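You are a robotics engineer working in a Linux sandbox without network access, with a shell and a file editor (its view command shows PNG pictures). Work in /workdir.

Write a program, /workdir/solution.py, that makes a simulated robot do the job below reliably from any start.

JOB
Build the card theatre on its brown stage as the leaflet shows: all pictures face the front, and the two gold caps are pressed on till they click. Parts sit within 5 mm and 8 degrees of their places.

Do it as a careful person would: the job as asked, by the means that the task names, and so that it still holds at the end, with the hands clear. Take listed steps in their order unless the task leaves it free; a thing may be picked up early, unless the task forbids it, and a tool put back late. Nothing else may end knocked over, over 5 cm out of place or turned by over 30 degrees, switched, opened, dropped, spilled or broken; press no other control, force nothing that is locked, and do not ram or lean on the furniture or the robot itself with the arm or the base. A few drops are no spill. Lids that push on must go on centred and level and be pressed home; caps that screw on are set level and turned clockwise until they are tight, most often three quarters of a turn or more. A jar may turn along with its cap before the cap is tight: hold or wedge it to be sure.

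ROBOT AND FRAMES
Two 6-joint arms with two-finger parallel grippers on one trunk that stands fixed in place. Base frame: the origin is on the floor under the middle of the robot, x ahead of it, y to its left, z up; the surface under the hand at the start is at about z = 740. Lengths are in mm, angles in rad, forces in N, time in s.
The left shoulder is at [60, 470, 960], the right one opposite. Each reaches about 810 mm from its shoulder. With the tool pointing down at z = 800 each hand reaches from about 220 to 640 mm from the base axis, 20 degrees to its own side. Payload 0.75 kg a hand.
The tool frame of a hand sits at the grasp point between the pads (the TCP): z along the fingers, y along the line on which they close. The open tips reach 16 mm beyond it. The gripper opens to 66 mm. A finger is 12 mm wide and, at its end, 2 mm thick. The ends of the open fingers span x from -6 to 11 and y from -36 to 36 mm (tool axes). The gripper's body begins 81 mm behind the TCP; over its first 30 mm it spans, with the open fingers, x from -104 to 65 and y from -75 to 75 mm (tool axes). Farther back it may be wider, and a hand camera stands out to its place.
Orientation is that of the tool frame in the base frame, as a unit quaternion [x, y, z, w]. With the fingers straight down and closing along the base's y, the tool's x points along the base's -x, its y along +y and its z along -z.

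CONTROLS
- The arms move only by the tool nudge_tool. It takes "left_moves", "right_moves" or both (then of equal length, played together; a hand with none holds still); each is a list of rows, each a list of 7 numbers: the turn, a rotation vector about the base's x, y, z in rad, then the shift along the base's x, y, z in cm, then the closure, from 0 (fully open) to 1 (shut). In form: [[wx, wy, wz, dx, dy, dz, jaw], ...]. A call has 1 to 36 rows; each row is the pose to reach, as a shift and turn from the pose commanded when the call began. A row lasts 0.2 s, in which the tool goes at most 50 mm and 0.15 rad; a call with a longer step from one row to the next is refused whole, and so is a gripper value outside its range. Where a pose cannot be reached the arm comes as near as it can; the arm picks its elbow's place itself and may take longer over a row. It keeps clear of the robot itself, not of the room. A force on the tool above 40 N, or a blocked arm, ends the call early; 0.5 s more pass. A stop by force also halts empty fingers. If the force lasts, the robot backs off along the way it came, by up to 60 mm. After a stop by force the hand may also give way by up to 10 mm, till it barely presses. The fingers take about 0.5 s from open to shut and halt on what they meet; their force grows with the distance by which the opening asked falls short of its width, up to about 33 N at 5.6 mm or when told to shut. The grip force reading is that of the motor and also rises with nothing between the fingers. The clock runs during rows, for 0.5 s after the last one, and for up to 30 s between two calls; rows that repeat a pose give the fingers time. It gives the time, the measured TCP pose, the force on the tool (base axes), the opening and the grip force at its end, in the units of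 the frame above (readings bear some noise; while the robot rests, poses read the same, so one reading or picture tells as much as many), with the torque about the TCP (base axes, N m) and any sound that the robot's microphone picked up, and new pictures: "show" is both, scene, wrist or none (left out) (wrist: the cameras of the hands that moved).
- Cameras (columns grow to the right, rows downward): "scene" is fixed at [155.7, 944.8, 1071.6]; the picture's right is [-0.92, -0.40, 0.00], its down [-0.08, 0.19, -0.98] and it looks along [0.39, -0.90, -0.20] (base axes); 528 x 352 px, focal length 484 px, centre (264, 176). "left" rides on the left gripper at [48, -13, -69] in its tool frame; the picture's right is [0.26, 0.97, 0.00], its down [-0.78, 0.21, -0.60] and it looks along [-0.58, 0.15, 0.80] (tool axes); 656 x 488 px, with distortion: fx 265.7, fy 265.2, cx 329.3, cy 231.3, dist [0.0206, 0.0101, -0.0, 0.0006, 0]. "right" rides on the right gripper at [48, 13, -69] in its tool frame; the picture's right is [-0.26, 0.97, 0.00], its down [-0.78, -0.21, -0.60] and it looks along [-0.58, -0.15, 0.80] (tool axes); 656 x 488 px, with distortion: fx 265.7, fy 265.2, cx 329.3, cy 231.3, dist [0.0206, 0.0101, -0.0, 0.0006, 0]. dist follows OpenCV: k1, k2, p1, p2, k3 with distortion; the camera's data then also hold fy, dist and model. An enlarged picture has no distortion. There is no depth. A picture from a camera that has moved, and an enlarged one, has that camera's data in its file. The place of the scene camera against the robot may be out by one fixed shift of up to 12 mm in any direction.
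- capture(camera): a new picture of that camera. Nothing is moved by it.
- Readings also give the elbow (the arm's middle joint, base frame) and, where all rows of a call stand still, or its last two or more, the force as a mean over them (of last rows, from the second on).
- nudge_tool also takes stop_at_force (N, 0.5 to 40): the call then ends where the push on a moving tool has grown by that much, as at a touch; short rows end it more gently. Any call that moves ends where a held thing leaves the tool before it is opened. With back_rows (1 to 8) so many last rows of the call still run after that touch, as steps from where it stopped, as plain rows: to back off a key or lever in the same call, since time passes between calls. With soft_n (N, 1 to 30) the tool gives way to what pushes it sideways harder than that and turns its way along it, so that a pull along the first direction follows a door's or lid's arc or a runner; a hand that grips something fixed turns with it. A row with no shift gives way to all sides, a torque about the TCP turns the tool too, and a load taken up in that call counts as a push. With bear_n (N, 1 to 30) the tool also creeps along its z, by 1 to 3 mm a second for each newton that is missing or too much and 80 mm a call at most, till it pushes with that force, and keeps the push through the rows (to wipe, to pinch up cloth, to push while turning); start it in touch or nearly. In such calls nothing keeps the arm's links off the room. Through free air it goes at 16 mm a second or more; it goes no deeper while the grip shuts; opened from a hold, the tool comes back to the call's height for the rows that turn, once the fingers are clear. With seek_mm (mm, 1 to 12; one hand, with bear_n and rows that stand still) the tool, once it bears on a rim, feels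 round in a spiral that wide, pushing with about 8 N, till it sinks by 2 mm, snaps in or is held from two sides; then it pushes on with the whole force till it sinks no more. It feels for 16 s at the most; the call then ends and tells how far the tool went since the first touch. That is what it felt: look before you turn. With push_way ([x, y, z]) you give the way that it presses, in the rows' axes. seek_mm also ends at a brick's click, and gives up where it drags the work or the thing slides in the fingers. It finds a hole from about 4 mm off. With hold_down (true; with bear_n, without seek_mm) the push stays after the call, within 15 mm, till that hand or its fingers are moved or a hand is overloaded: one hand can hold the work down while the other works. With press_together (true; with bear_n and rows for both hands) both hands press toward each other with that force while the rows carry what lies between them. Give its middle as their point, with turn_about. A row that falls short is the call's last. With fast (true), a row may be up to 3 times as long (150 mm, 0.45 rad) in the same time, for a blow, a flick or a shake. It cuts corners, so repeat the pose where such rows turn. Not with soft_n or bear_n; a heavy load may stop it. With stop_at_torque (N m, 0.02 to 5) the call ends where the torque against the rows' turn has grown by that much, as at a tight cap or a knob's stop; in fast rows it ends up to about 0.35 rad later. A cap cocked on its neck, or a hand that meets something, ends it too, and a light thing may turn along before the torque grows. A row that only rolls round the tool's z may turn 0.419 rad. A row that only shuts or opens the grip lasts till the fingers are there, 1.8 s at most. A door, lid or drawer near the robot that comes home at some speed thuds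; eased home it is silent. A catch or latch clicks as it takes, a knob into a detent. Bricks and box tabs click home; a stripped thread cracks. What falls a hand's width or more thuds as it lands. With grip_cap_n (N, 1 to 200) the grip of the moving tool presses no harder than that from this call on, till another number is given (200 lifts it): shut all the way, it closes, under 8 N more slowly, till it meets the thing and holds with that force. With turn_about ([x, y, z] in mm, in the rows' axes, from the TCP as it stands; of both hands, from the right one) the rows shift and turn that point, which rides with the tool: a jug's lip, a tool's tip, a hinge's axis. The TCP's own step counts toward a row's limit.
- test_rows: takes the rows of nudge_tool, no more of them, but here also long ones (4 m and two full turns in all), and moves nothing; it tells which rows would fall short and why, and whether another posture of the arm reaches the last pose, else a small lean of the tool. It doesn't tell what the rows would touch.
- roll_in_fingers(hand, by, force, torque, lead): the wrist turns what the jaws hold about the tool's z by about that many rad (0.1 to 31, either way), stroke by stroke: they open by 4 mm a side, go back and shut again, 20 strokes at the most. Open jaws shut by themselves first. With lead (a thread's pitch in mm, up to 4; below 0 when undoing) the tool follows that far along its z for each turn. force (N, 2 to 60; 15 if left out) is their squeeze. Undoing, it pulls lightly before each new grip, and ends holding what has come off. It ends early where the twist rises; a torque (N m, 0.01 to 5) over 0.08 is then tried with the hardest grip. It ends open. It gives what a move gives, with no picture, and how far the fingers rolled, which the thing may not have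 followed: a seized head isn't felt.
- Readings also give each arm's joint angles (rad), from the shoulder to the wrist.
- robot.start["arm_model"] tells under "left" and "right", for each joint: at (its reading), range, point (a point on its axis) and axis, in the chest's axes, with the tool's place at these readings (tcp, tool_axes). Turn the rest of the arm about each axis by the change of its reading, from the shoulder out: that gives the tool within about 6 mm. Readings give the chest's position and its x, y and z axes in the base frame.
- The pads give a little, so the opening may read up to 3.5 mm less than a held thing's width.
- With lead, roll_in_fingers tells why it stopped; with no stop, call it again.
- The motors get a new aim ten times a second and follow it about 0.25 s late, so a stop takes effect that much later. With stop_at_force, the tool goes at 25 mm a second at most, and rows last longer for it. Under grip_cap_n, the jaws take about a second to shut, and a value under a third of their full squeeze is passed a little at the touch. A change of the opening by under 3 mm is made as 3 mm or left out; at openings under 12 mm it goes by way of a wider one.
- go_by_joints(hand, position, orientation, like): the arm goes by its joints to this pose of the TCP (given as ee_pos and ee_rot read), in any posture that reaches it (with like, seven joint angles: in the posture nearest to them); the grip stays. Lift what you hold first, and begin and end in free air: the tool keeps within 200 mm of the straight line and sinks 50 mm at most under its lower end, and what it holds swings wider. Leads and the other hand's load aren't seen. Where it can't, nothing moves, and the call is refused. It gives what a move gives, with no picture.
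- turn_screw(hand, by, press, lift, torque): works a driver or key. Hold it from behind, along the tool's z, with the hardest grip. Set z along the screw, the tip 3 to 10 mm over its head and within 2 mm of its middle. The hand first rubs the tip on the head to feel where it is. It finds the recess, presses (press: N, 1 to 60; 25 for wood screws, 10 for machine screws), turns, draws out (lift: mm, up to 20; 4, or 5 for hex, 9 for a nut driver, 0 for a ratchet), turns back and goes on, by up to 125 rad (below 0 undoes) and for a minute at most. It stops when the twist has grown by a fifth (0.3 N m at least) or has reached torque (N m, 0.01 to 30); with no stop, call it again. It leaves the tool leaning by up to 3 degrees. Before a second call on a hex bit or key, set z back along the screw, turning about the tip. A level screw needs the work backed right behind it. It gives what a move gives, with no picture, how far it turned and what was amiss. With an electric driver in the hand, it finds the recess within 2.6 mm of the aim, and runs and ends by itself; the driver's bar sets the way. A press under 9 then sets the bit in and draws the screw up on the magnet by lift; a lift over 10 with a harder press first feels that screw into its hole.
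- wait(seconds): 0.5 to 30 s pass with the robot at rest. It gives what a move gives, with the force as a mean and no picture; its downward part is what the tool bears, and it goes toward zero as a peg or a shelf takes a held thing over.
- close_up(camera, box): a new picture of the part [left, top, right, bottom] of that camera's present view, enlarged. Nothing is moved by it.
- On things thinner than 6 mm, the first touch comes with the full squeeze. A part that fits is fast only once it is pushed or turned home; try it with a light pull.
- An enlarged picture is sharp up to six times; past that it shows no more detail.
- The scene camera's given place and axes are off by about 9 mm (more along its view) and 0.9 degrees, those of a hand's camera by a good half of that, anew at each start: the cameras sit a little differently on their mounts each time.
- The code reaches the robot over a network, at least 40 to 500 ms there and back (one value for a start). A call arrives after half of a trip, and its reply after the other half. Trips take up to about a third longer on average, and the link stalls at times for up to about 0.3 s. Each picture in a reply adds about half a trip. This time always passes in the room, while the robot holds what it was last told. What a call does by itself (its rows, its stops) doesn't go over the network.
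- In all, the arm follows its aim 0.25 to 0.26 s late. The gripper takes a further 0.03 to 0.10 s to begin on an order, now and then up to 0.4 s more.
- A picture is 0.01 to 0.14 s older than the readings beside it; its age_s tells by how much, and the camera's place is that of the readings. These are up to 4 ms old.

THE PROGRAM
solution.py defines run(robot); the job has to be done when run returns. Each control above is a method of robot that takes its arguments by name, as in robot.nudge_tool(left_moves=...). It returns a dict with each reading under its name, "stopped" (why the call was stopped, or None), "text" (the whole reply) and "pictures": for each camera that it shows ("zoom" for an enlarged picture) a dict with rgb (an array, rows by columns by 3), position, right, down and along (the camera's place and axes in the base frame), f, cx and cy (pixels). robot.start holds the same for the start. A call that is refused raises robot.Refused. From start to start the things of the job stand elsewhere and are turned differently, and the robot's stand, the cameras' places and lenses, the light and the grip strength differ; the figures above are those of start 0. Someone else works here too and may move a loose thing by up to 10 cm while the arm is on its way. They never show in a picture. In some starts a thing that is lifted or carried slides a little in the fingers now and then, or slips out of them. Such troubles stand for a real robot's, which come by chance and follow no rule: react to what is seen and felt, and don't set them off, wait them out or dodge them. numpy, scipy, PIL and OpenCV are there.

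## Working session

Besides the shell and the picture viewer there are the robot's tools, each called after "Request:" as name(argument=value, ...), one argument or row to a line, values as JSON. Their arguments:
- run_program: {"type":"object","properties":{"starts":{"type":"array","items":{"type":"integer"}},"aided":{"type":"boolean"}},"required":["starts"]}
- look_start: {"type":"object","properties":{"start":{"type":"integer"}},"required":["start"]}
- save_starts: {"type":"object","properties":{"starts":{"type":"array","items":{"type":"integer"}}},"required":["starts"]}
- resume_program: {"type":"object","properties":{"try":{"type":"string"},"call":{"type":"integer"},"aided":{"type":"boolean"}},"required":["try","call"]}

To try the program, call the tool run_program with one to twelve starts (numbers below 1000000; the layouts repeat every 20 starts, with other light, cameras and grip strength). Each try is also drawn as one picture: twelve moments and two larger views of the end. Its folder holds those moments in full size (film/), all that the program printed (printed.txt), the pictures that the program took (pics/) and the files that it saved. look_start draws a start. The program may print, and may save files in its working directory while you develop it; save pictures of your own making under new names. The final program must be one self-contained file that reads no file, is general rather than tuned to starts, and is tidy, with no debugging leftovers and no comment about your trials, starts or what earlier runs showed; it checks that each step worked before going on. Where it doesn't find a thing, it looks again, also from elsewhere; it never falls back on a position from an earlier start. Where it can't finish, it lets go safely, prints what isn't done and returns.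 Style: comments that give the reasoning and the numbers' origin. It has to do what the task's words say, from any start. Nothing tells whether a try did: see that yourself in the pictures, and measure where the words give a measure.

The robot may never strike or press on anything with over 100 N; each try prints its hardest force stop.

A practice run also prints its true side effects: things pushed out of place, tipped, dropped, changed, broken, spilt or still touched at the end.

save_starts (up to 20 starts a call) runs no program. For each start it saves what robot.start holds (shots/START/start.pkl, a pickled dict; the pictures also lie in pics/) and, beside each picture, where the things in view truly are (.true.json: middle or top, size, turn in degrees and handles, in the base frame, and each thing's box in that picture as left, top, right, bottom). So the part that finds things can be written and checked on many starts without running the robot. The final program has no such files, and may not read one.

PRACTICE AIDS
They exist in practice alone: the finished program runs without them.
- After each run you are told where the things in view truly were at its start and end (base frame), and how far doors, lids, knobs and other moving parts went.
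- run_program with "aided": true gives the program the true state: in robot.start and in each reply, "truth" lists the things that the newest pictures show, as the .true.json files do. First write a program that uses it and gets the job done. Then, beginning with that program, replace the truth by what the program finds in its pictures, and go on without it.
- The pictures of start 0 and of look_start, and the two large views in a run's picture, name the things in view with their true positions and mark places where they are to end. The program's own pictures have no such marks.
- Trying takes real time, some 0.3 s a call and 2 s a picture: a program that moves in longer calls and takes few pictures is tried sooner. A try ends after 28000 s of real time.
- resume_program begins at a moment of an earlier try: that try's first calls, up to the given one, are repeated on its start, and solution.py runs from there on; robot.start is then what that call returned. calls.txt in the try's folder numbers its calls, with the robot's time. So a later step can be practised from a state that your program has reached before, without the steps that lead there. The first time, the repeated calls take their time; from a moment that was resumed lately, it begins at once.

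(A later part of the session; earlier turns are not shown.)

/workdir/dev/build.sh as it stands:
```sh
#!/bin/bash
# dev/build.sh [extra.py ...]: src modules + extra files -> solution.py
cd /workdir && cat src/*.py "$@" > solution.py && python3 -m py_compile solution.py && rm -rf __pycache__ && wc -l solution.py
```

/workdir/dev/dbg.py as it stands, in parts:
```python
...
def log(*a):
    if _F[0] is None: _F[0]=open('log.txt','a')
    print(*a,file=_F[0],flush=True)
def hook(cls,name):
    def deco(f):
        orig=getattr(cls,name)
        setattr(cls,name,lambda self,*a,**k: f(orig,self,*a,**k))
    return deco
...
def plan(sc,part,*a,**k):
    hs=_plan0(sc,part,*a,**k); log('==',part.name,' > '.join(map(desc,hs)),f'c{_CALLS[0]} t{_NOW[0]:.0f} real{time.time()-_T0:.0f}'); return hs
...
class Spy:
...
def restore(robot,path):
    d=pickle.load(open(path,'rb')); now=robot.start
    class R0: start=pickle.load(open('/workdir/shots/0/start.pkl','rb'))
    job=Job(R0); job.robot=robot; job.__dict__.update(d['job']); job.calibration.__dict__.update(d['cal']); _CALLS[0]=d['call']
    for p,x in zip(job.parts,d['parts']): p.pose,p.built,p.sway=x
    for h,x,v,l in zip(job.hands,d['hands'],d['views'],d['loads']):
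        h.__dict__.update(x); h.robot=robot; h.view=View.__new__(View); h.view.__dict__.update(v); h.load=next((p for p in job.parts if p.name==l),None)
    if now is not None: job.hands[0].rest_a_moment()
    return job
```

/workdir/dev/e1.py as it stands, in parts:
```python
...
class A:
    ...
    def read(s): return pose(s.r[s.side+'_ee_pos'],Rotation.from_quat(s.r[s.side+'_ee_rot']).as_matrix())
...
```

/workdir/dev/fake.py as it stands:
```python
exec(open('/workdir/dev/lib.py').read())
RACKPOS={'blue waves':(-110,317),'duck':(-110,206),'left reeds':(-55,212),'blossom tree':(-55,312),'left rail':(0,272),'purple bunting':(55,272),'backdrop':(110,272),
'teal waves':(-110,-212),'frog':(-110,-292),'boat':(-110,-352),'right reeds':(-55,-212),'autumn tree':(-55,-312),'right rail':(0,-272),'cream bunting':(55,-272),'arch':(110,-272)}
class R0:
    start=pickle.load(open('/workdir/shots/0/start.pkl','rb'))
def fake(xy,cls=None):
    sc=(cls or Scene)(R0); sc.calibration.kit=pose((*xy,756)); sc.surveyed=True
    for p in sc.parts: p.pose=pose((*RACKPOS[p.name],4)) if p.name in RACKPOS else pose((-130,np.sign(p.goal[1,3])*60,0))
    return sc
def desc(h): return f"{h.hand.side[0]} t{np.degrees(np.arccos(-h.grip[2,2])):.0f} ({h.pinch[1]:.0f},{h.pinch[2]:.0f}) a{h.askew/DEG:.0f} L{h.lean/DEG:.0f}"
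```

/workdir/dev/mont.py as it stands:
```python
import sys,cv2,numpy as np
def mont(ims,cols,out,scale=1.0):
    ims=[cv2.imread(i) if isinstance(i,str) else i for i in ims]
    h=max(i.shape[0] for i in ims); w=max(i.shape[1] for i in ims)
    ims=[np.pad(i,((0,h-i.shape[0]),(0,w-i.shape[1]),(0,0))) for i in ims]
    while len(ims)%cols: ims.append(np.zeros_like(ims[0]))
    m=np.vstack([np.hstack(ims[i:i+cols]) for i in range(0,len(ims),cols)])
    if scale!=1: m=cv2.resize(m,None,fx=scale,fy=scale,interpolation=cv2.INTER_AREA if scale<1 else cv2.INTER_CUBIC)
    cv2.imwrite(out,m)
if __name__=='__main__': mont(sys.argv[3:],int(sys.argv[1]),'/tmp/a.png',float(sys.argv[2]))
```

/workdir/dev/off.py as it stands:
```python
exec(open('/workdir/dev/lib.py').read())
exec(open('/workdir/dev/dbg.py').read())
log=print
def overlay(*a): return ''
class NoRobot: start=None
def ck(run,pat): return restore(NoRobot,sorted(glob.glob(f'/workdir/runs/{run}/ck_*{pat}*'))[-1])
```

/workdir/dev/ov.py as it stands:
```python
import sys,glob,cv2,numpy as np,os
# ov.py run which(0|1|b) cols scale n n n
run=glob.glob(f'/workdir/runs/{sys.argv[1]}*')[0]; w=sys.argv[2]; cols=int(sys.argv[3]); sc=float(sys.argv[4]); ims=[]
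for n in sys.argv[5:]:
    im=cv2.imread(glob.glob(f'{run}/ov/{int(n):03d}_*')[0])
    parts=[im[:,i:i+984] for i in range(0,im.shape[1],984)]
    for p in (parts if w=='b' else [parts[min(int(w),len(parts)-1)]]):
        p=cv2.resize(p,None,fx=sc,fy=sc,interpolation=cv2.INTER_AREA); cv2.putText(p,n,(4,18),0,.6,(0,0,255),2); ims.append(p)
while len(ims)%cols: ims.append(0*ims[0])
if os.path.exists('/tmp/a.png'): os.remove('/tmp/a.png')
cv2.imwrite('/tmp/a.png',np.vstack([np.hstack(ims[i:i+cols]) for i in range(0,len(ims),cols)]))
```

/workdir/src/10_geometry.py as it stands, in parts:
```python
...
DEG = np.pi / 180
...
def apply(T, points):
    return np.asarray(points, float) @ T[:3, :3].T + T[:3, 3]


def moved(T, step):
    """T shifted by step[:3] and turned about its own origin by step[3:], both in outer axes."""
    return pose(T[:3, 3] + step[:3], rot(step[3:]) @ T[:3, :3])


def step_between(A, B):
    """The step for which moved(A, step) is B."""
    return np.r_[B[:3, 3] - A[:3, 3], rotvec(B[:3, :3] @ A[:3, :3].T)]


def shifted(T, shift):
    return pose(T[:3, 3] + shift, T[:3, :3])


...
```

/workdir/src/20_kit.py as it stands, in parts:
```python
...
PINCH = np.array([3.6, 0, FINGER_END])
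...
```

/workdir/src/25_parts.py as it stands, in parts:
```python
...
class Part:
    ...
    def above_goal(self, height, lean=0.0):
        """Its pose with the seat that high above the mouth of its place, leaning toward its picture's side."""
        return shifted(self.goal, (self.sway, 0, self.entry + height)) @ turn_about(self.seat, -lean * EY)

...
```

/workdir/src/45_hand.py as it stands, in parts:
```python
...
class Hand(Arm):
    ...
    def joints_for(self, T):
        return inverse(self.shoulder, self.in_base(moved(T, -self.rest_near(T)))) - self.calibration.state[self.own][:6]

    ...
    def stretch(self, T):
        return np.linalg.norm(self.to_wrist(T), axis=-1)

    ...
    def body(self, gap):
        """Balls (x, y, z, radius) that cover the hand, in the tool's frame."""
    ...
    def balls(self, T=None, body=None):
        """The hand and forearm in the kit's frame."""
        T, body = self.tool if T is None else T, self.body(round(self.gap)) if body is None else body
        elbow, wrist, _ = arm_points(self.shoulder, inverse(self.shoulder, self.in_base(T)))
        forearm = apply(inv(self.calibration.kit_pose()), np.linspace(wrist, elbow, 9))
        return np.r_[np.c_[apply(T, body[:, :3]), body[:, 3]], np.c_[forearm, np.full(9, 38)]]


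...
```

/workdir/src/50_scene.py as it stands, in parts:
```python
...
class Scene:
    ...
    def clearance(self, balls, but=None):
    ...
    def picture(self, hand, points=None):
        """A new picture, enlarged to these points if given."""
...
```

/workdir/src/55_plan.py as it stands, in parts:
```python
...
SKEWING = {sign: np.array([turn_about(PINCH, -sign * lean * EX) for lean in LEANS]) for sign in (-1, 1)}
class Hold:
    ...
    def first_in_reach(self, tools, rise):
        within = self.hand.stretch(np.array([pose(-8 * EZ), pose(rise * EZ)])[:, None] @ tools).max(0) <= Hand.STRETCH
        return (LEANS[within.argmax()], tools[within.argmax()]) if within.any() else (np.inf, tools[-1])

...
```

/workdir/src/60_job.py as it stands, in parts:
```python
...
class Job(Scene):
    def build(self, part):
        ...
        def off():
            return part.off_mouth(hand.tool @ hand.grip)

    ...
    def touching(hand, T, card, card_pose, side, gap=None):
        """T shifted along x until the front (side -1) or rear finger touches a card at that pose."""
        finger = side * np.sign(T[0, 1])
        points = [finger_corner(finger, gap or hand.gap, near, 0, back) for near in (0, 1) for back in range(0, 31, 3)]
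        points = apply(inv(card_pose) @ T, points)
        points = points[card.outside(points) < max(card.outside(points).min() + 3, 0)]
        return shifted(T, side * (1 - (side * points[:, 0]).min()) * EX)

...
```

View /tmp/a.png

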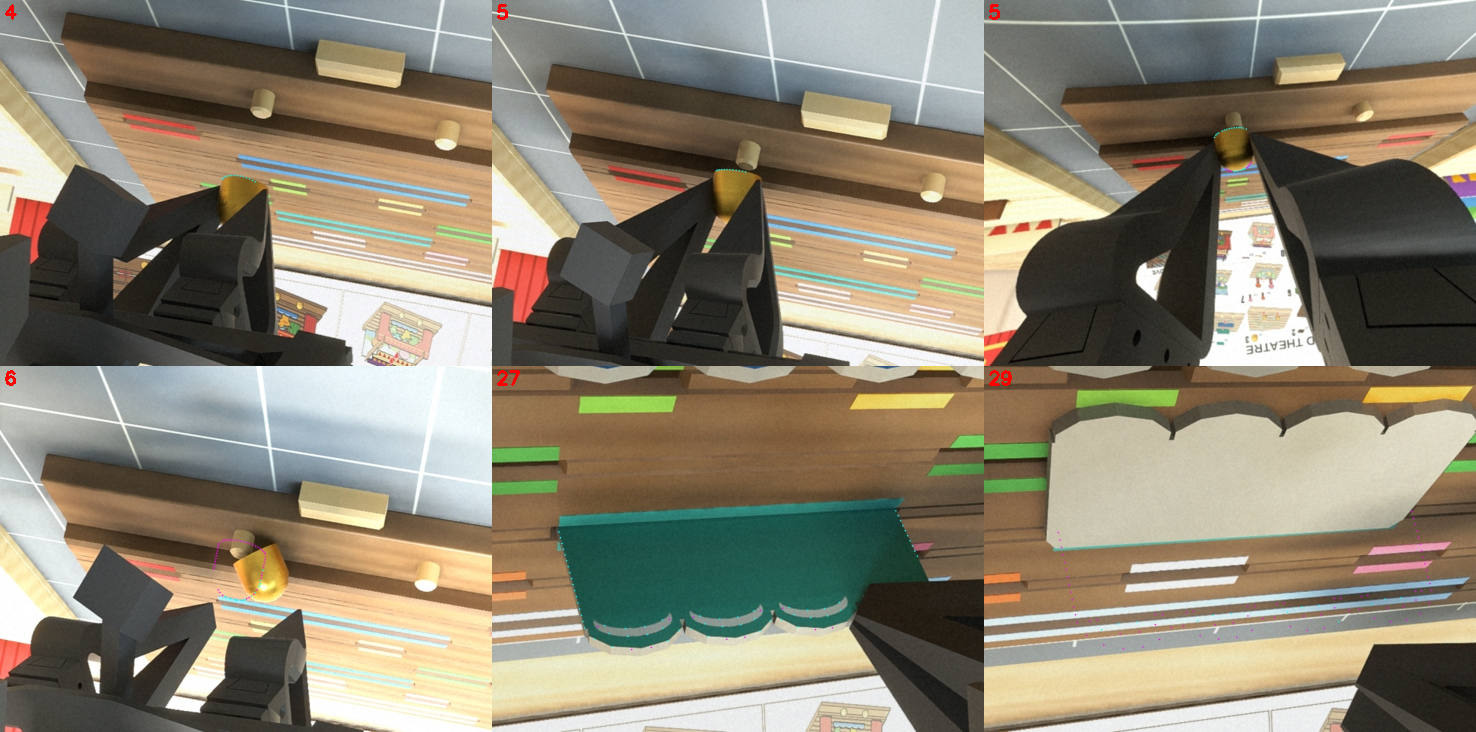

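```bash
cd /workdir; awk '/^== boat/,/^== frog/' runs/026_start3/log.txt | cut -c1-180 | grep -v "loc . " | tail -11; echo; awk '/^== backdrop/,/^== arch/' runs/026_start2/log.txt | cut -c1-150 | grep -E "held|jaw|BUILT|steer . False" | cut -c1-135| tail -32; sed -n 197,200p runs/026_start3/calls.txt | cut -c1-250
```

```text
   held #33 ev0.36 130 0.98 chg [-0.5  0.1  0.9 -0.4 -0.2  0.1] off [ 0.4 -2.   2.8  0.4 -2.   2.9] rot [  0.  -35.7   0. ] c285 t425 gap 1.3 F [-7.7, -4.6, 3.2]
     steer r True 2 [-1.2 -0.7  2.5 -1.1 -0.7  2.5] [ 0.8  0.5 -0.6  0.  -0.1  0.1] s591 c287 t428 gap 1.3 F [13.4, 9.3, -5.3]
     steer r True 0 [-0.   1.1 -3.  -0.   1.1 -3.1] [-0.3  1.   1.8  0.1 -0.2 -0. ] s592 c288 t431 gap 1.4 F [15.1, 10.4, -5.0]
     steer r True 0 [-0.   1.1 -3.  -0.   1.1 -3.1] [-0.3  1.  -0.8  0.1 -0.2 -0. ] s592 c288 t431 gap 1.4 F [15.1, 10.4, -5.0]
   held #34 ev0.34 108 0.97 chg [ 0.6 -0.2  0.3  0.6  0.1 -0.1] off [ 1.   0.3 -2.7  0.9  0.3 -2.8] rot [  0.4 -36.8  -0.5] c291 t432 gap 1.4 F [14.3, 9.0, -4.0]
     jaw r 8.25 [-0.2  0.4  0.2  0.2  0.1 -0. ] c293 t435 gap 8.6 F [-1.1, -0.1, -0.9]
     jaw r 13.5 [-0.3  0.9  0.4  0.1 -0.   0. ] c295 t439 gap 13.7 F [-11.6, -8.7, 8.7]
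    !! c296 440.1 stopped in row 3 (right hand): the force on the tool passed its limit at 40 N (the readings are from after the stop); the commanded pose is now the measured one [
SETBACK the right arm was stopped: stopped in row 3 (right hand): the force on the tool passed its limit at 40 N (the readings are from after the stop); the commanded pose is now t
SETBACK no hand can bring the boat to its place c302 plan < plan < fetch < build < go < run < <module> < _run_code < _run_module_as_main
== frog r t48 (-3,38) a0 L12 c308 t454 real413

     steer l False 4  [ 0.1 -0.8  2.2 -0.3 -0.1 -0.1] s588 c504 t772 gap 21.5 F [-7.3, 0.1, 1.9]
     jaw l 0 [-1.7 -0.4  0.   0.2 -0.4 -0.8] c505 t773 gap 7.4 F [-12.2, 2.2, 3.7]
     jaw r 66.0 [ 0.2  0.5  0.4  0.2 -0.1  0.1] c510 t788 gap 65.9 F [0.7, 1.4, 3.8]
   held #61 ev0.41 595 0.86 chg [ 8.5 -0.2  3.6  0.2  3.8 -0.3] off [-297.1   68.8  109.2 -297.4   69.1   99.4] rot [ 3.6  0.6 -0.1] c5
     steer r False 4  [-1.  -0.3 -2.2 -0.2  0.2  0.1] s427 c519 t800 gap 21.5 F [1.2, 0.9, 2.6]
     steer r False 4  [-0.4  1.5  2.9  0.2 -0.5  0.3] s441 c524 t807 gap 21.5 F [0.2, 0.3, -4.2]
     jaw r 0 [ 0.9 -0.1  0.7  0.1 -0.2 -0.2] c525 t808 gap 1.5 F [3.1, 2.7, 0.2]
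     jaw l 21.0 [-0.  -0.   0.1  0.  -0.  -0. ] c526 t810 gap 21.5 F [-2.1, 1.4, -1.3]
     jaw l 66.0 [ 0.2 -0.3  0.3 -0.1 -0.1 -0. ] c531 t827 gap 65.9 F [-1.5, 1.4, -0.5]
   held #62 ev0.61 541 0.85 chg [-0.4 -0.6  0.3 -0.4  0.2 -0. ] off [-13.9  -5.9 113.  -13.5  -5.9 114.3] rot [ -0.5 -16.6   0.2] c535 
   held #63 ev0.49 421 0.93 chg [-0.4 -0.1 -0.5  0.3  0.4  0. ] off [ 1.2 -1.   6.   0.3 -1.   6.6] rot [ -0.4 -17.3  -0.3] c540 t838 g
     steer r False 10 [-0.6 -0.8  3.9 -1.1 -0.8  3.5] [ 0.6  0.2  0.5  0.1 -0.2 -0.2] s591 c550 t849 gap 1.5 F [-4.2, -1.3, -0.7]
     steer r False 1 [ 1.4  1.   0.   1.6  1.  -0.5] [ 0.2  0.5  4.1  0.2 -0.6  0.1] s592 c552 t852 gap 1.5 F [6.4, 2.3, 6.6]
     steer r False 1 [ 1.4  2.6  0.6  1.6  2.6 -0.3] [ 0.3  1.8  4.4  0.3 -0.6  0.1] s592 c563 t865 gap 1.5 F [-17.4, -4.5, 2.1]
     steer r False 1 [ 2.7  1.2  0.6  2.5  1.2 -0.3] [ 1.2  0.5  4.4  0.3 -0.6 -0.1] s592 c573 t877 gap 1.5 F [17.7, 5.9, 0.5]
   held #64 ev0.52 416 0.91 chg [-0.1  0.   0.2  0.4  0.7 -0.7] off [ 4.7 -0.2  0.   3.8 -0.2  1. ] rot [ -0.5 -18.4  -0.3] c576 t878 g
   held #65 ev0.52 408 0.93 chg [ 0.2 -0.1  0.1 -0.4 -0.   0.6] off [ 4.5 -0.7  6.1  3.3 -0.7  7.1] rot [ -0.5 -17.8  -0.4] c580 t882 g
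     steer r False 1 [2.9 1.5 1.3 2.5 1.5 0.3] [ 1.6  0.8  5.1  0.4 -0.4 -0.1] s593 c586 t891 gap 1.5 F [-15.9, -4.9, 1.6]
     steer r False 1 [ 1.   3.7  1.2  0.4  3.7 -0.9] [-0.7  2.2  4.   0.8 -0.5 -0.2] s591 c596 t902 gap 1.5 F [10.4, 4.0, 7.1]
     steer r False 1 [ 0.9  1.5  0.5  1.7  1.5 -0. ] [ 0.   0.8  4.5  0.2 -0.7  0.3] s592 c605 t913 gap 1.5 F [16.6, 4.6, -0.5]
   held #66 ev0.48 385 0.90 chg [ 0.1  0.  -0.2  0.3  0.7 -0. ] off [ 2.4 -0.4 -0.8  2.  -0.4  0.4] rot [ -0.6 -17.9  -0.1] c608 t914 g
   held #67 ev0.52 378 0.86 chg [ 0.  -0.1 -0.1 -0.3 -0.1  0. ] off [ 2.6 -1.1  5.8  2.4 -1.1  7.2] rot [ -0.6 -17.8  -0. ] c612 t918 g
     steer r False 1 [ 0.4  2.3  0.7  0.3  2.3 -0.4] [-0.3  1.4  4.6  0.4 -0.3 -0.1] s592 c616 t925 gap 1.5 F [2.0, 2.7, 4.3]
     steer r False 10 [ 1.4 -2.7  0.8  0.2 -2.7  1. ] [ 2.  -1.  -2.2 -0.1 -0.2 -0.4] s591 c626 t935 gap 1.5 F [-5.5, -1.3, 2.5]
   held #68 ev0.39 380 0.92 chg [ 1.1  0.3 -1.2 -0.6  0.1  0.5] off [ 0.4 -1.4 -4.6  0.1 -1.4 -4.4] rot [ -0.2 -16.3  -0.1] c630 t939 g
     jaw r 8.25 [ 0.1 -0.1 -0.  -0.2 -0.   0. ] c632 t942 gap 9.2 F [-9.9, -3.0, -0.4]
     jaw r 13.5 [ 0.6  0.4 -0.1  0.1 -0.3 -0.5] c634 t945 gap 13.3 F [18.0, 5.4, -3.6]
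     jaw r 18 [-0.7  1.5  0.3  0.1  0.3 -0.1] c636 t948 gap 18.5 F [6.0, 1.9, -3.7]
     steer r False 4  [ 0.6  0.3  3.7  0.3 -0.4 -0. ] s589 c641 t955 gap 18.5 F [1.8, 0.2, -4.4]
  BUILT backdrop #69 ev0.61 411 0.91 [-0.  -0.   0.1  0.  -2.7 -0. ] c646
197 302.8 s capture
198 304.2 s nudge_tool
199 305.4 s nudge_tool
200 307.2 s nudge_tool
```

```bash
cd /workdir && rm -f /tmp/a.png && python3 -c "
import cv2,numpy as np,glob
a=cv2.imread('runs/026_start15/pics/014_left.png'); b=cv2.imread(glob.glob('runs/026_start18/ov/110_*')[0]); b=cv2.resize(b,(656,488))
cv2.imwrite('/tmp/a.png',np.hstack([a[::-1,::-1],b[::-1,::-1]]))"
```

```text
(no output)
```

View /tmp/a.png

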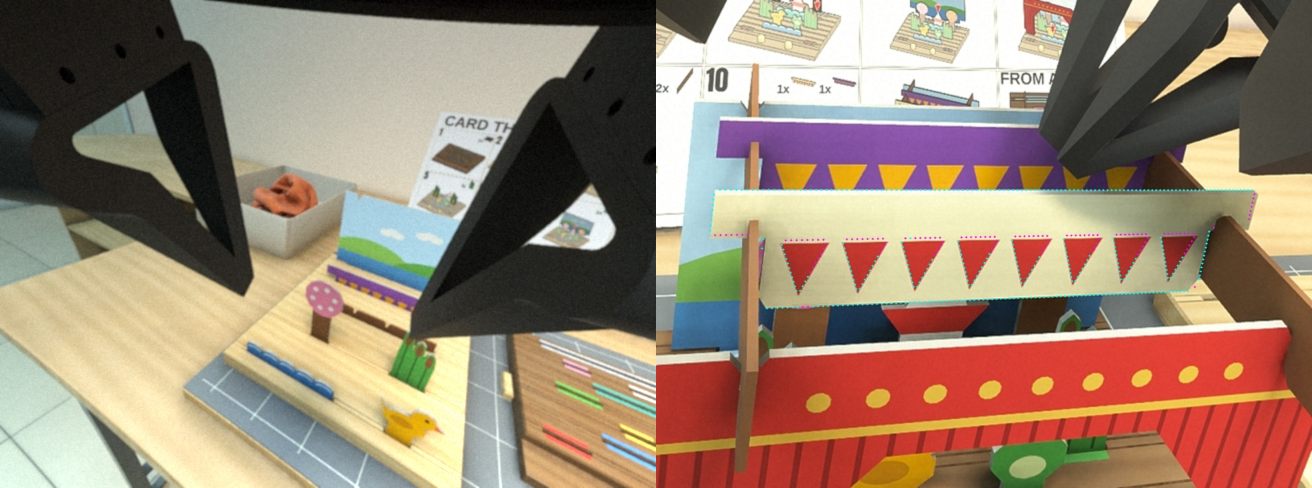

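```bash
cd /workdir && cat >> dev/dbg.py <<'E'
def snap(job,hand,part,tag):
    v=job.picture(hand.other,np.r_[apply(part.goal,part.points),apply(part.above_goal(5,.4),part.points)])
    os.makedirs('ov',exist_ok=True); _N[0]+=1
    cv2.imwrite(f'ov/{_N[0]:03d}_{tag}.jpg',cv2.resize(v.rgb[::-1,::-1,::-1].astype(np.uint8),(984,732))); log('   snap',_N[0],tag)
E
python3 - <<'E'
import re
s=open('/workdir/dev/dbg.py').read()
s=s.replace("    for h,x,v,l in zip(job.hands","    for p in job.parts: p.goal=job.stage@p.on_stage\n    for h,x,v,l in zip(job.hands")
open('/workdir/dev/dbg.py','w').write(s)
E
cat > dev/e12.py <<'E'
_J=[None,None]
@hook(Job,'push_upright')
def _(o,self,hold):
    _J[:]=self,hold; snap(self,hold.hand,hold.part,'pre'); o(self,hold); snap(self,hold.hand,hold.part,'post'); _J[0]=None
@hook(Hand,'open_to')
def _(o,self,*a):
    o(self,*a)
    if _J[0]: snap(_J[0],self,_J[1].part,'open')
@hook(Hand,'go_straight')
def _(o,self,*a):
    o(self,*a)
    if _J[0]: snap(_J[0],self,_J[1].part,'go')
def run(robot):
    job=restore(Spy(robot),'/workdir/runs/026_start3/ck_0152_teal_waves.pkl')
    try: job.build(job.parts[3])
    except Setback: pass
E
dev/build.sh dev/dbg.py dev/e12.py
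```

```text
1928 solution.py
```

Request:
resume_program(
  try="026_start3",
  call=152,
)

```text
start 3: the program ran to its end; ended at 321 s after 63 calls; force stops 0; side effects: none; picture: runs/027_start3/film.png
truly, at the start (base frame, mm): blue waves card middle [490.0, 352.0, 775.0], turned -90.0 degrees; teal waves card middle [490.0, -177.0, 779.0], turned -90.0 degrees; duck figure middle [490.0, 239.0, 790.0], turned -90.0 degrees; frog figure middle [490.0, -257.0, 787.0], turned -90.0 degrees; boat figure middle [490.0, -317.0, 797.0], turned -90.0 degrees; reeds card middle [545.0, 247.0, 800.0], turned -90.0 degrees; reeds card middle [545.0, -177.0, 800.0], turned -90.0 degrees; blossom tree middle [543.0, 347.0, 808.0], turned -90.0 degrees; autumn tree middle [543.0, -277.0, 808.0], turned -90.0 degrees; backdrop middle [708.0, 307.0, 827.0], turned -90.0 degrees; curtain arch middle [713.0, -237.0, 827.0], turned -90.0 degrees; roof rail middle [600.0, 307.0, 773.0], turned -90.0 degrees; roof rail middle [600.0, -237.0, 773.0], turned -90.0 degrees; purple bunting card middle [655.0, 307.0, 779.0], turned -90.0 degrees; cream bunting card middle [655.0, -237.0, 779.0], turned -90.0 degrees; footlight cap middle [475.0, 119.0, 765.0], turned -90.0 degrees
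truly, at the end (base frame, mm): blue waves card middle [588.0, 35.0, 776.0], turned -90.0 degrees; teal waves card middle [651.0, 35.0, 780.0], turned -90.0 degrees; duck figure middle [490.0, 239.0, 790.0], turned -90.0 degrees; frog figure middle [490.0, -257.0, 787.0], turned -90.0 degrees; boat figure middle [490.0, -317.0, 797.0], turned -90.0 degrees; reeds card middle [545.0, 247.0, 800.0], turned -90.0 degrees; reeds card middle [545.0, -177.0, 800.0], turned -90.0 degrees; blossom tree middle [543.0, 347.0, 808.0], turned -90.0 degrees; autumn tree middle [543.0, -277.0, 808.0], turned -90.0 degrees; backdrop middle [708.0, 307.0, 827.0], turned -90.0 degrees; curtain arch middle [713.0, -237.0, 827.0], turned -90.0 degrees; roof rail middle [600.0, 307.0, 773.0], turned -90.0 degrees; roof rail middle [600.0, -237.0, 773.0], turned -90.0 degrees; purple bunting card middle [655.0, 307.0, 779.0], turned -90.0 degrees; cream bunting card middle [655.0, -237.0, 779.0], turned -90.0 degrees; footlight cap middle [546.0, 9.0, 779.0], turned -95.0 degrees
```

```bash
cd /workdir && grep -E "snap|BUILT" runs/027_start3/log.txt | cut -c1-100 | tr '\n' ';'; python3 dev/ov.py 027_start3 0 4 0.36 $(grep snap runs/027_start3/log.txt | awk '{print $2}')
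```

```text
   snap 7 pre;   snap 8 open;   snap 9 go;   snap 10 open;   snap 11 go;   snap 12 open;   snap 13 go;   snap 14 post;  BUILT teal waves #15 ev0.83 71 0.81 [-0.1 -0.2  0.2  0.   0.2  0.1] c215;
```

View /tmp/a.png

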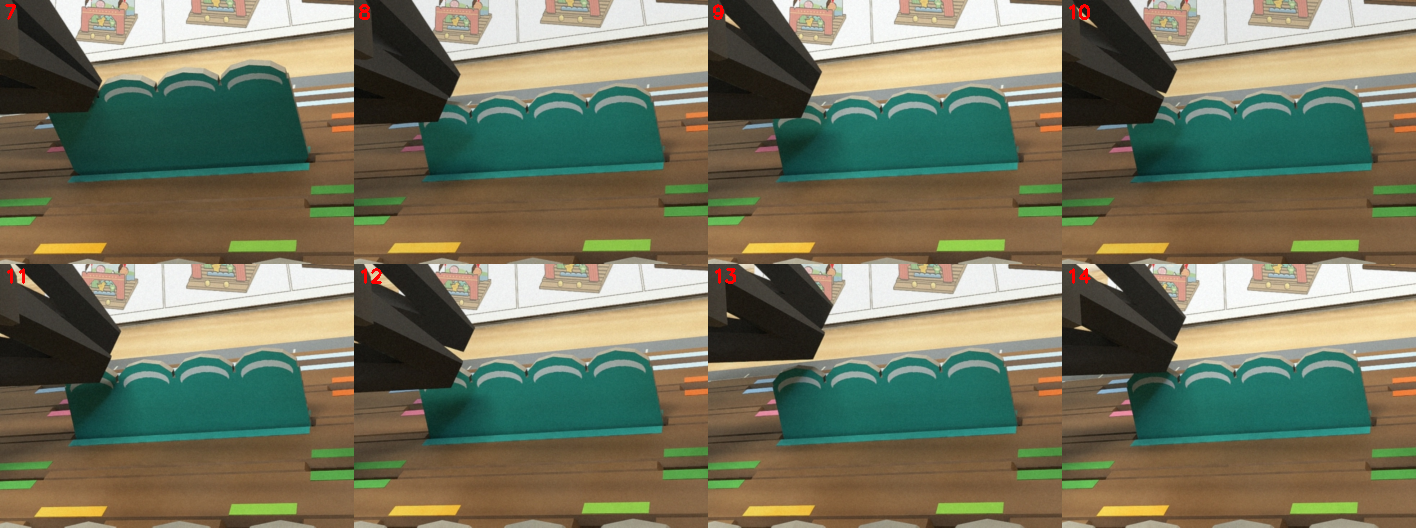

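```bash
cd /workdir && awk '/^== right rail/,/^== purple/' runs/026_start3/log.txt | grep -E "held|stand (ba|ar)|BUILT" | sed 's/ gap.*//; s/  */ /g' | cut -c1-170; grep -E "BUILT (backdrop|arch)|^== backdrop" runs/026_start3/log.txt; awk '/BUILT cream/,0' runs/026_start3/log.txt | grep -E "stand|jaw"| sed 's/ gap.*//; s/  */ /g'; python3 dev/ov.py 026_start3 0 3 0.45 134 135 147
```

```text
 stand backdrop #127 ev0.52 188 0.91 [-0.6 -0.5 0.1 -0.2 3.5 -0.5]
 stand arch #128 ev0.01 24 0.14 [ 0. 0. -0. 0. -0.2 -0.1]
 held #129 ev0.83 172 0.88 chg [ 1.6 0.2 -1.1 -0.2 -0.8 0. ] off [-1.1 -4.1 23.6 -0.5 -4.1 22.2] rot [ 0.2 -0.6 0.3] c1030 t1431
 held #130 ev0.82 183 0.92 chg [ 0.7 0.1 -0. -0.1 -0.2 -0.1] off [0.1 1.1 7.8 0.2 1.1 7.3] rot [-0. -0.3 0. ] c1036 t1436
 held #131 ev0.78 172 0.96 chg [-1.5 -0.3 -1.7 0.3 1.3 1.4] off [ 1. 1. -7.9 -1.2 1. -6.6] rot [ 1. 0.6 -1. ] c1047 t1449
 held #132 ev0.80 191 0.95 chg [ 1.5 0. 1.3 -0. -0.4 -1.4] off [-0.2 0.7 6.3 0. 0.7 7.3] rot [-0.4 0.4 0.1] c1051 t1453
 held #133 ev0.77 152 0.92 chg [ 0.4 0. 0.3 -0.1 4.5 0.1] off [ -0.4 -0.5 -17.8 -0.2 -0.2 -9.4] rot [0.1 3.8 0.1] c1062 t1465
 BUILT right rail #135 ev0.35 190 0.94 [-0.2 0.6 4.5 5.1 3.7 0.4] c1067
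 stand backdrop #138 ev0.43 148 0.82 [-0.3 0.4 -0. -0.2 0.6 0.1]
 stand arch #139 ev0.04 220 0.94 [ 0. 0.1 -0. -0. -3. -0.1]
 held #141 ev0.82 173 0.76 chg [-0.4 -0.3 -1. 0.6 -0.1 -0.5] off [-1.4 -0.4 20.6 -1.8 -0.4 20.6] rot [-0.5 0. -0.1] c1084 t1508
 held #143 ev0.90 189 0.86 chg [ 0.8 0.1 0.8 -0.3 -0.1 0.8] off [ 0.1 0. 7.4 -0.9 0. 7.9] rot [ 0.7 -0.2 -0.5] c1089 t1513
 held #145 ev0.91 168 0.87 chg [-0. -0. -0.2 0.2 4.1 0. ] off [ -0.7 0.6 -9.7 -1.7 0.9 -17.8] rot [-0.2 3.7 -0.5] c1099 t1525
 BUILT left rail #147 ev0.49 189 0.89 [-2.6 -0.3 4.4 0.1 3.6 -0.4] c1104
== backdrop l t56 (38,122) a16 L19 c586 t866 real818
  BUILT arch #124 ev0.76 813 1.00 [-0.6  0.   0.4  0.1 -1.4  0.1] c1015
 jaw r 66.0 [-0.2 -0.6 -0.4 0. -0. -0.1] c1189 t1686
 stand backdrop #168 ev0.52 30 0.91 [-0. -0.4 0. 0. -2.3 0. ]
 stand arch #169 ev0.47 401 0.98 [ 0.3 0.1 0. 0.1 -2.9 0. ]
 jaw l 3.5 [ 0.2 0.2 -2.1 0. -0.1 0.1] c1196 t1694
 stand backdrop #170 ev0.54 32 0.89 [ 0. -0.2 -0. -0. 1. 0. ]
 stand arch #171 ev0.49 357 0.98 [-0. -0. 0.1 0. 0.3 0. ]
 jaw l 24 [-0.3 0. -1.2 -0. 0.1 0.1] c1199 t1697
 stand backdrop #172 ev0.55 29 0.83 [ 0. -0.3 0. -0. 0.1 0. ]
 stand arch #173 ev0.51 399 0.97 [ 0. -0.1 0.1 0. -0.3 0. ]
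```

View /tmp/a.png

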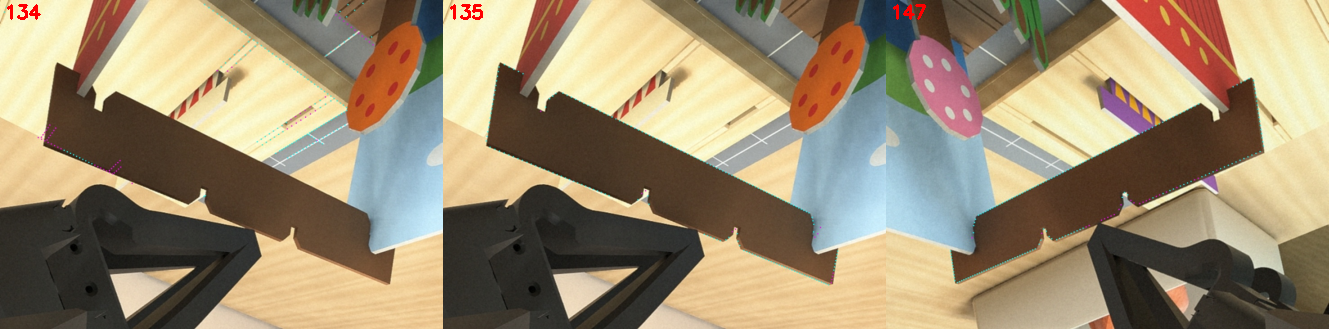

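```bash
cd /workdir && cat dev/p1.py dev/lib.py | head -50; cat > /tmp/t.py <<'E'
exec(open('/workdir/dev/off.py').read())
job=ck('026_start3','boat'); part=job.parts[4]; hold=plan(job,part)[0]; hand=hold.hand
start=part.above_goal(-2.5,hold.lean)@hold.grip; gap=18
flat = part.goal @ hold.grip
flat = shifted(flat, (gap / 2, *(apply(start, PINCH) - apply(flat, PINCH))[1:]))
a,e0=hold.first_in_reach(flat @ SKEWING[hand.sign], 8)
end = job.touching(hand, e0, part, part.above_goal(-8, DEG), -1, gap)
print(a/DEG)
for s in np.linspace(0,1,6):
    T=moved(start,s*step_between(start,end)); print(s,hand.stretch(T).round(),job.clearance(hand.balls(T,hand.body(14)),part).round(1),hand.joints_for(T).round(2))
E
python3 /tmp/t.py
```

```text
exec(open('/workdir/dev/fake.py').read())
for xy in eval(sys.argv[1]):
    sc=fake(xy); out=[]; t0=time.time()
    for p in sc.parts:
        if isinstance(p,RoofCard): p.sway=-5
        try: out.append(p.name[:7]+': '+' > '.join(desc(h) for h in plan(sc,p)))
        except Setback: out.append(p.name+': NONE')
        p.pose=p.goal
    print(xy,round(time.time()-t0),' | '.join(out),flush=True)
import glob,json,pickle,os,sys,time
sys.path.insert(0,'/workdir/dev')
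for _f in sorted(glob.glob('/workdir/src/*.py')): exec(compile(open(_f).read(),_f,'exec'))
from mont import mont
np.set_printoptions(precision=2,suppress=True,linewidth=200)
LAY=[(550,85),(450,-115),(600,-65),(600,35),(600,35),(500,-115),(500,-15),(450,-65),(500,-15),(400,-65),(500,85),(550,-65),(600,35),(500,-15),(500,85),(550,35),(550,-15),(450,35),(450,35),(400,-115)]
def loadpic(f):
    j=json.load(open(f.replace('.png','.json'))); j['rgb']=cv2.imread(f)[:,:,::-1].copy(); return j
def campose(p):
    u,_,v=np.linalg.svd(np.array([p['right'],p['down'],p['along']]).T); return pose(p['position'],u@v)
def kitpose(s): return pose((*LAY[s%20],756))
def drawfit(fit,view,sc=2,im=None):
    if im is None: im=cv2.resize(view.rgb[:,:,::-1].astype(np.uint8),None,fx=sc,fy=sc,interpolation=cv2.INTER_CUBIC)
    for s,cam in fit.searches:
        if s.view is not view: continue
        at=view.project(apply(inv(cam)@fit.pose,s.edges.point))
        for p,h in zip(at,s.hit): cv2.circle(im,tuple((((p+.5)*sc-.5)*16).astype(int)),18,(0,170,0) if h else (255,0,255),-1,cv2.LINE_AA,4)
    return im
def zooms_after(f):
    d=os.path.dirname(f); n=int(os.path.basename(f)[:3]); out=[]
    while os.path.exists(f'{d}/{n+1:03d}_zoom.png'): n+=1; out.append(f'{d}/{n:03d}_zoom.png')
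    return out
def darkmask(v):
    m=(cv2.GaussianBlur(v.rgb,(0,0),2).max(2)<75)&(np.ptp(cv2.GaussianBlur(v.rgb,(0,0),2),axis=2)<22)
    m=cv2.morphologyEx(m.astype(np.uint8),cv2.MORPH_OPEN,np.ones((9,9),np.uint8)); v.blind=cv2.dilate(m,np.ones((15,15),np.uint8))
def fitviews(views,kit,reaches=(4,2,1)):
    for _ in range(2):
        eye=inv(kit)[:3,3]; E=KIT_EDGES.pick(~behind_blocks(eye,KIT_EDGES.point))
        fit=Fit([(v,np.eye(4),E) for v in views],kit,np.diag([1e-3]*3+[10.]*3),reaches); kit=fit.pose
    for v in views: v.place=inv(kit)
    return fit
def rectify(views,T,u0,u1,v0,v1,sc=8,grid=True,x=-1):
    """card frame: y left, z up; image columns run along -y (u = -y)"""
    U,V=np.meshgrid(np.arange(u0,u1,1/sc),np.arange(v1,v0,-1/sc)); pts=apply(T,np.stack([x+0*U,-U,V],-1)); im=np.zeros(U.shape+(3,),np.float32)
    for v in views:
        px=v.pixels(pts); m=((px>0)&(px<v.size-1)).all(-1); im[m]=v.sample(px)[m]
    im=im[:,:,::-1].astype(np.uint8).copy()
    if grid:
        for u in range(int(np.ceil(u0/5))*5,int(u1),5):
            for w in range(int(np.ceil(v0/5))*5,int(v1),5):
                cv2.circle(im,(round((u-u0)*sc),round((v1-w)*sc)),2 if u%10==0 and w%10==0 else 1,(255,0,0),-1)
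== boat r t40 (-2,58) a0 L36 c263 t0 real2
inf
0.0 593.0 33.2 [ 0.7  1.2  0.6  0.5  0.5 -1.4]
0.2 595.0 34.5 [ 0.7  1.2  0.6  0.4  0.5 -1.2]
0.4 598.0 35.4 [ 0.7  1.2  0.5  0.3  0.4 -1. ]
0.6000000000000001 602.0 36.7 [ 0.7  1.3  0.4  0.1  0.5 -0.8]
0.8 606.0 36.7 [ 0.7  1.4  0.2  0.   0.6 -0.7]
1.0 612.0 36.8 [ 0.7  1.4  0.2 -0.1  0.6 -0.5]
```

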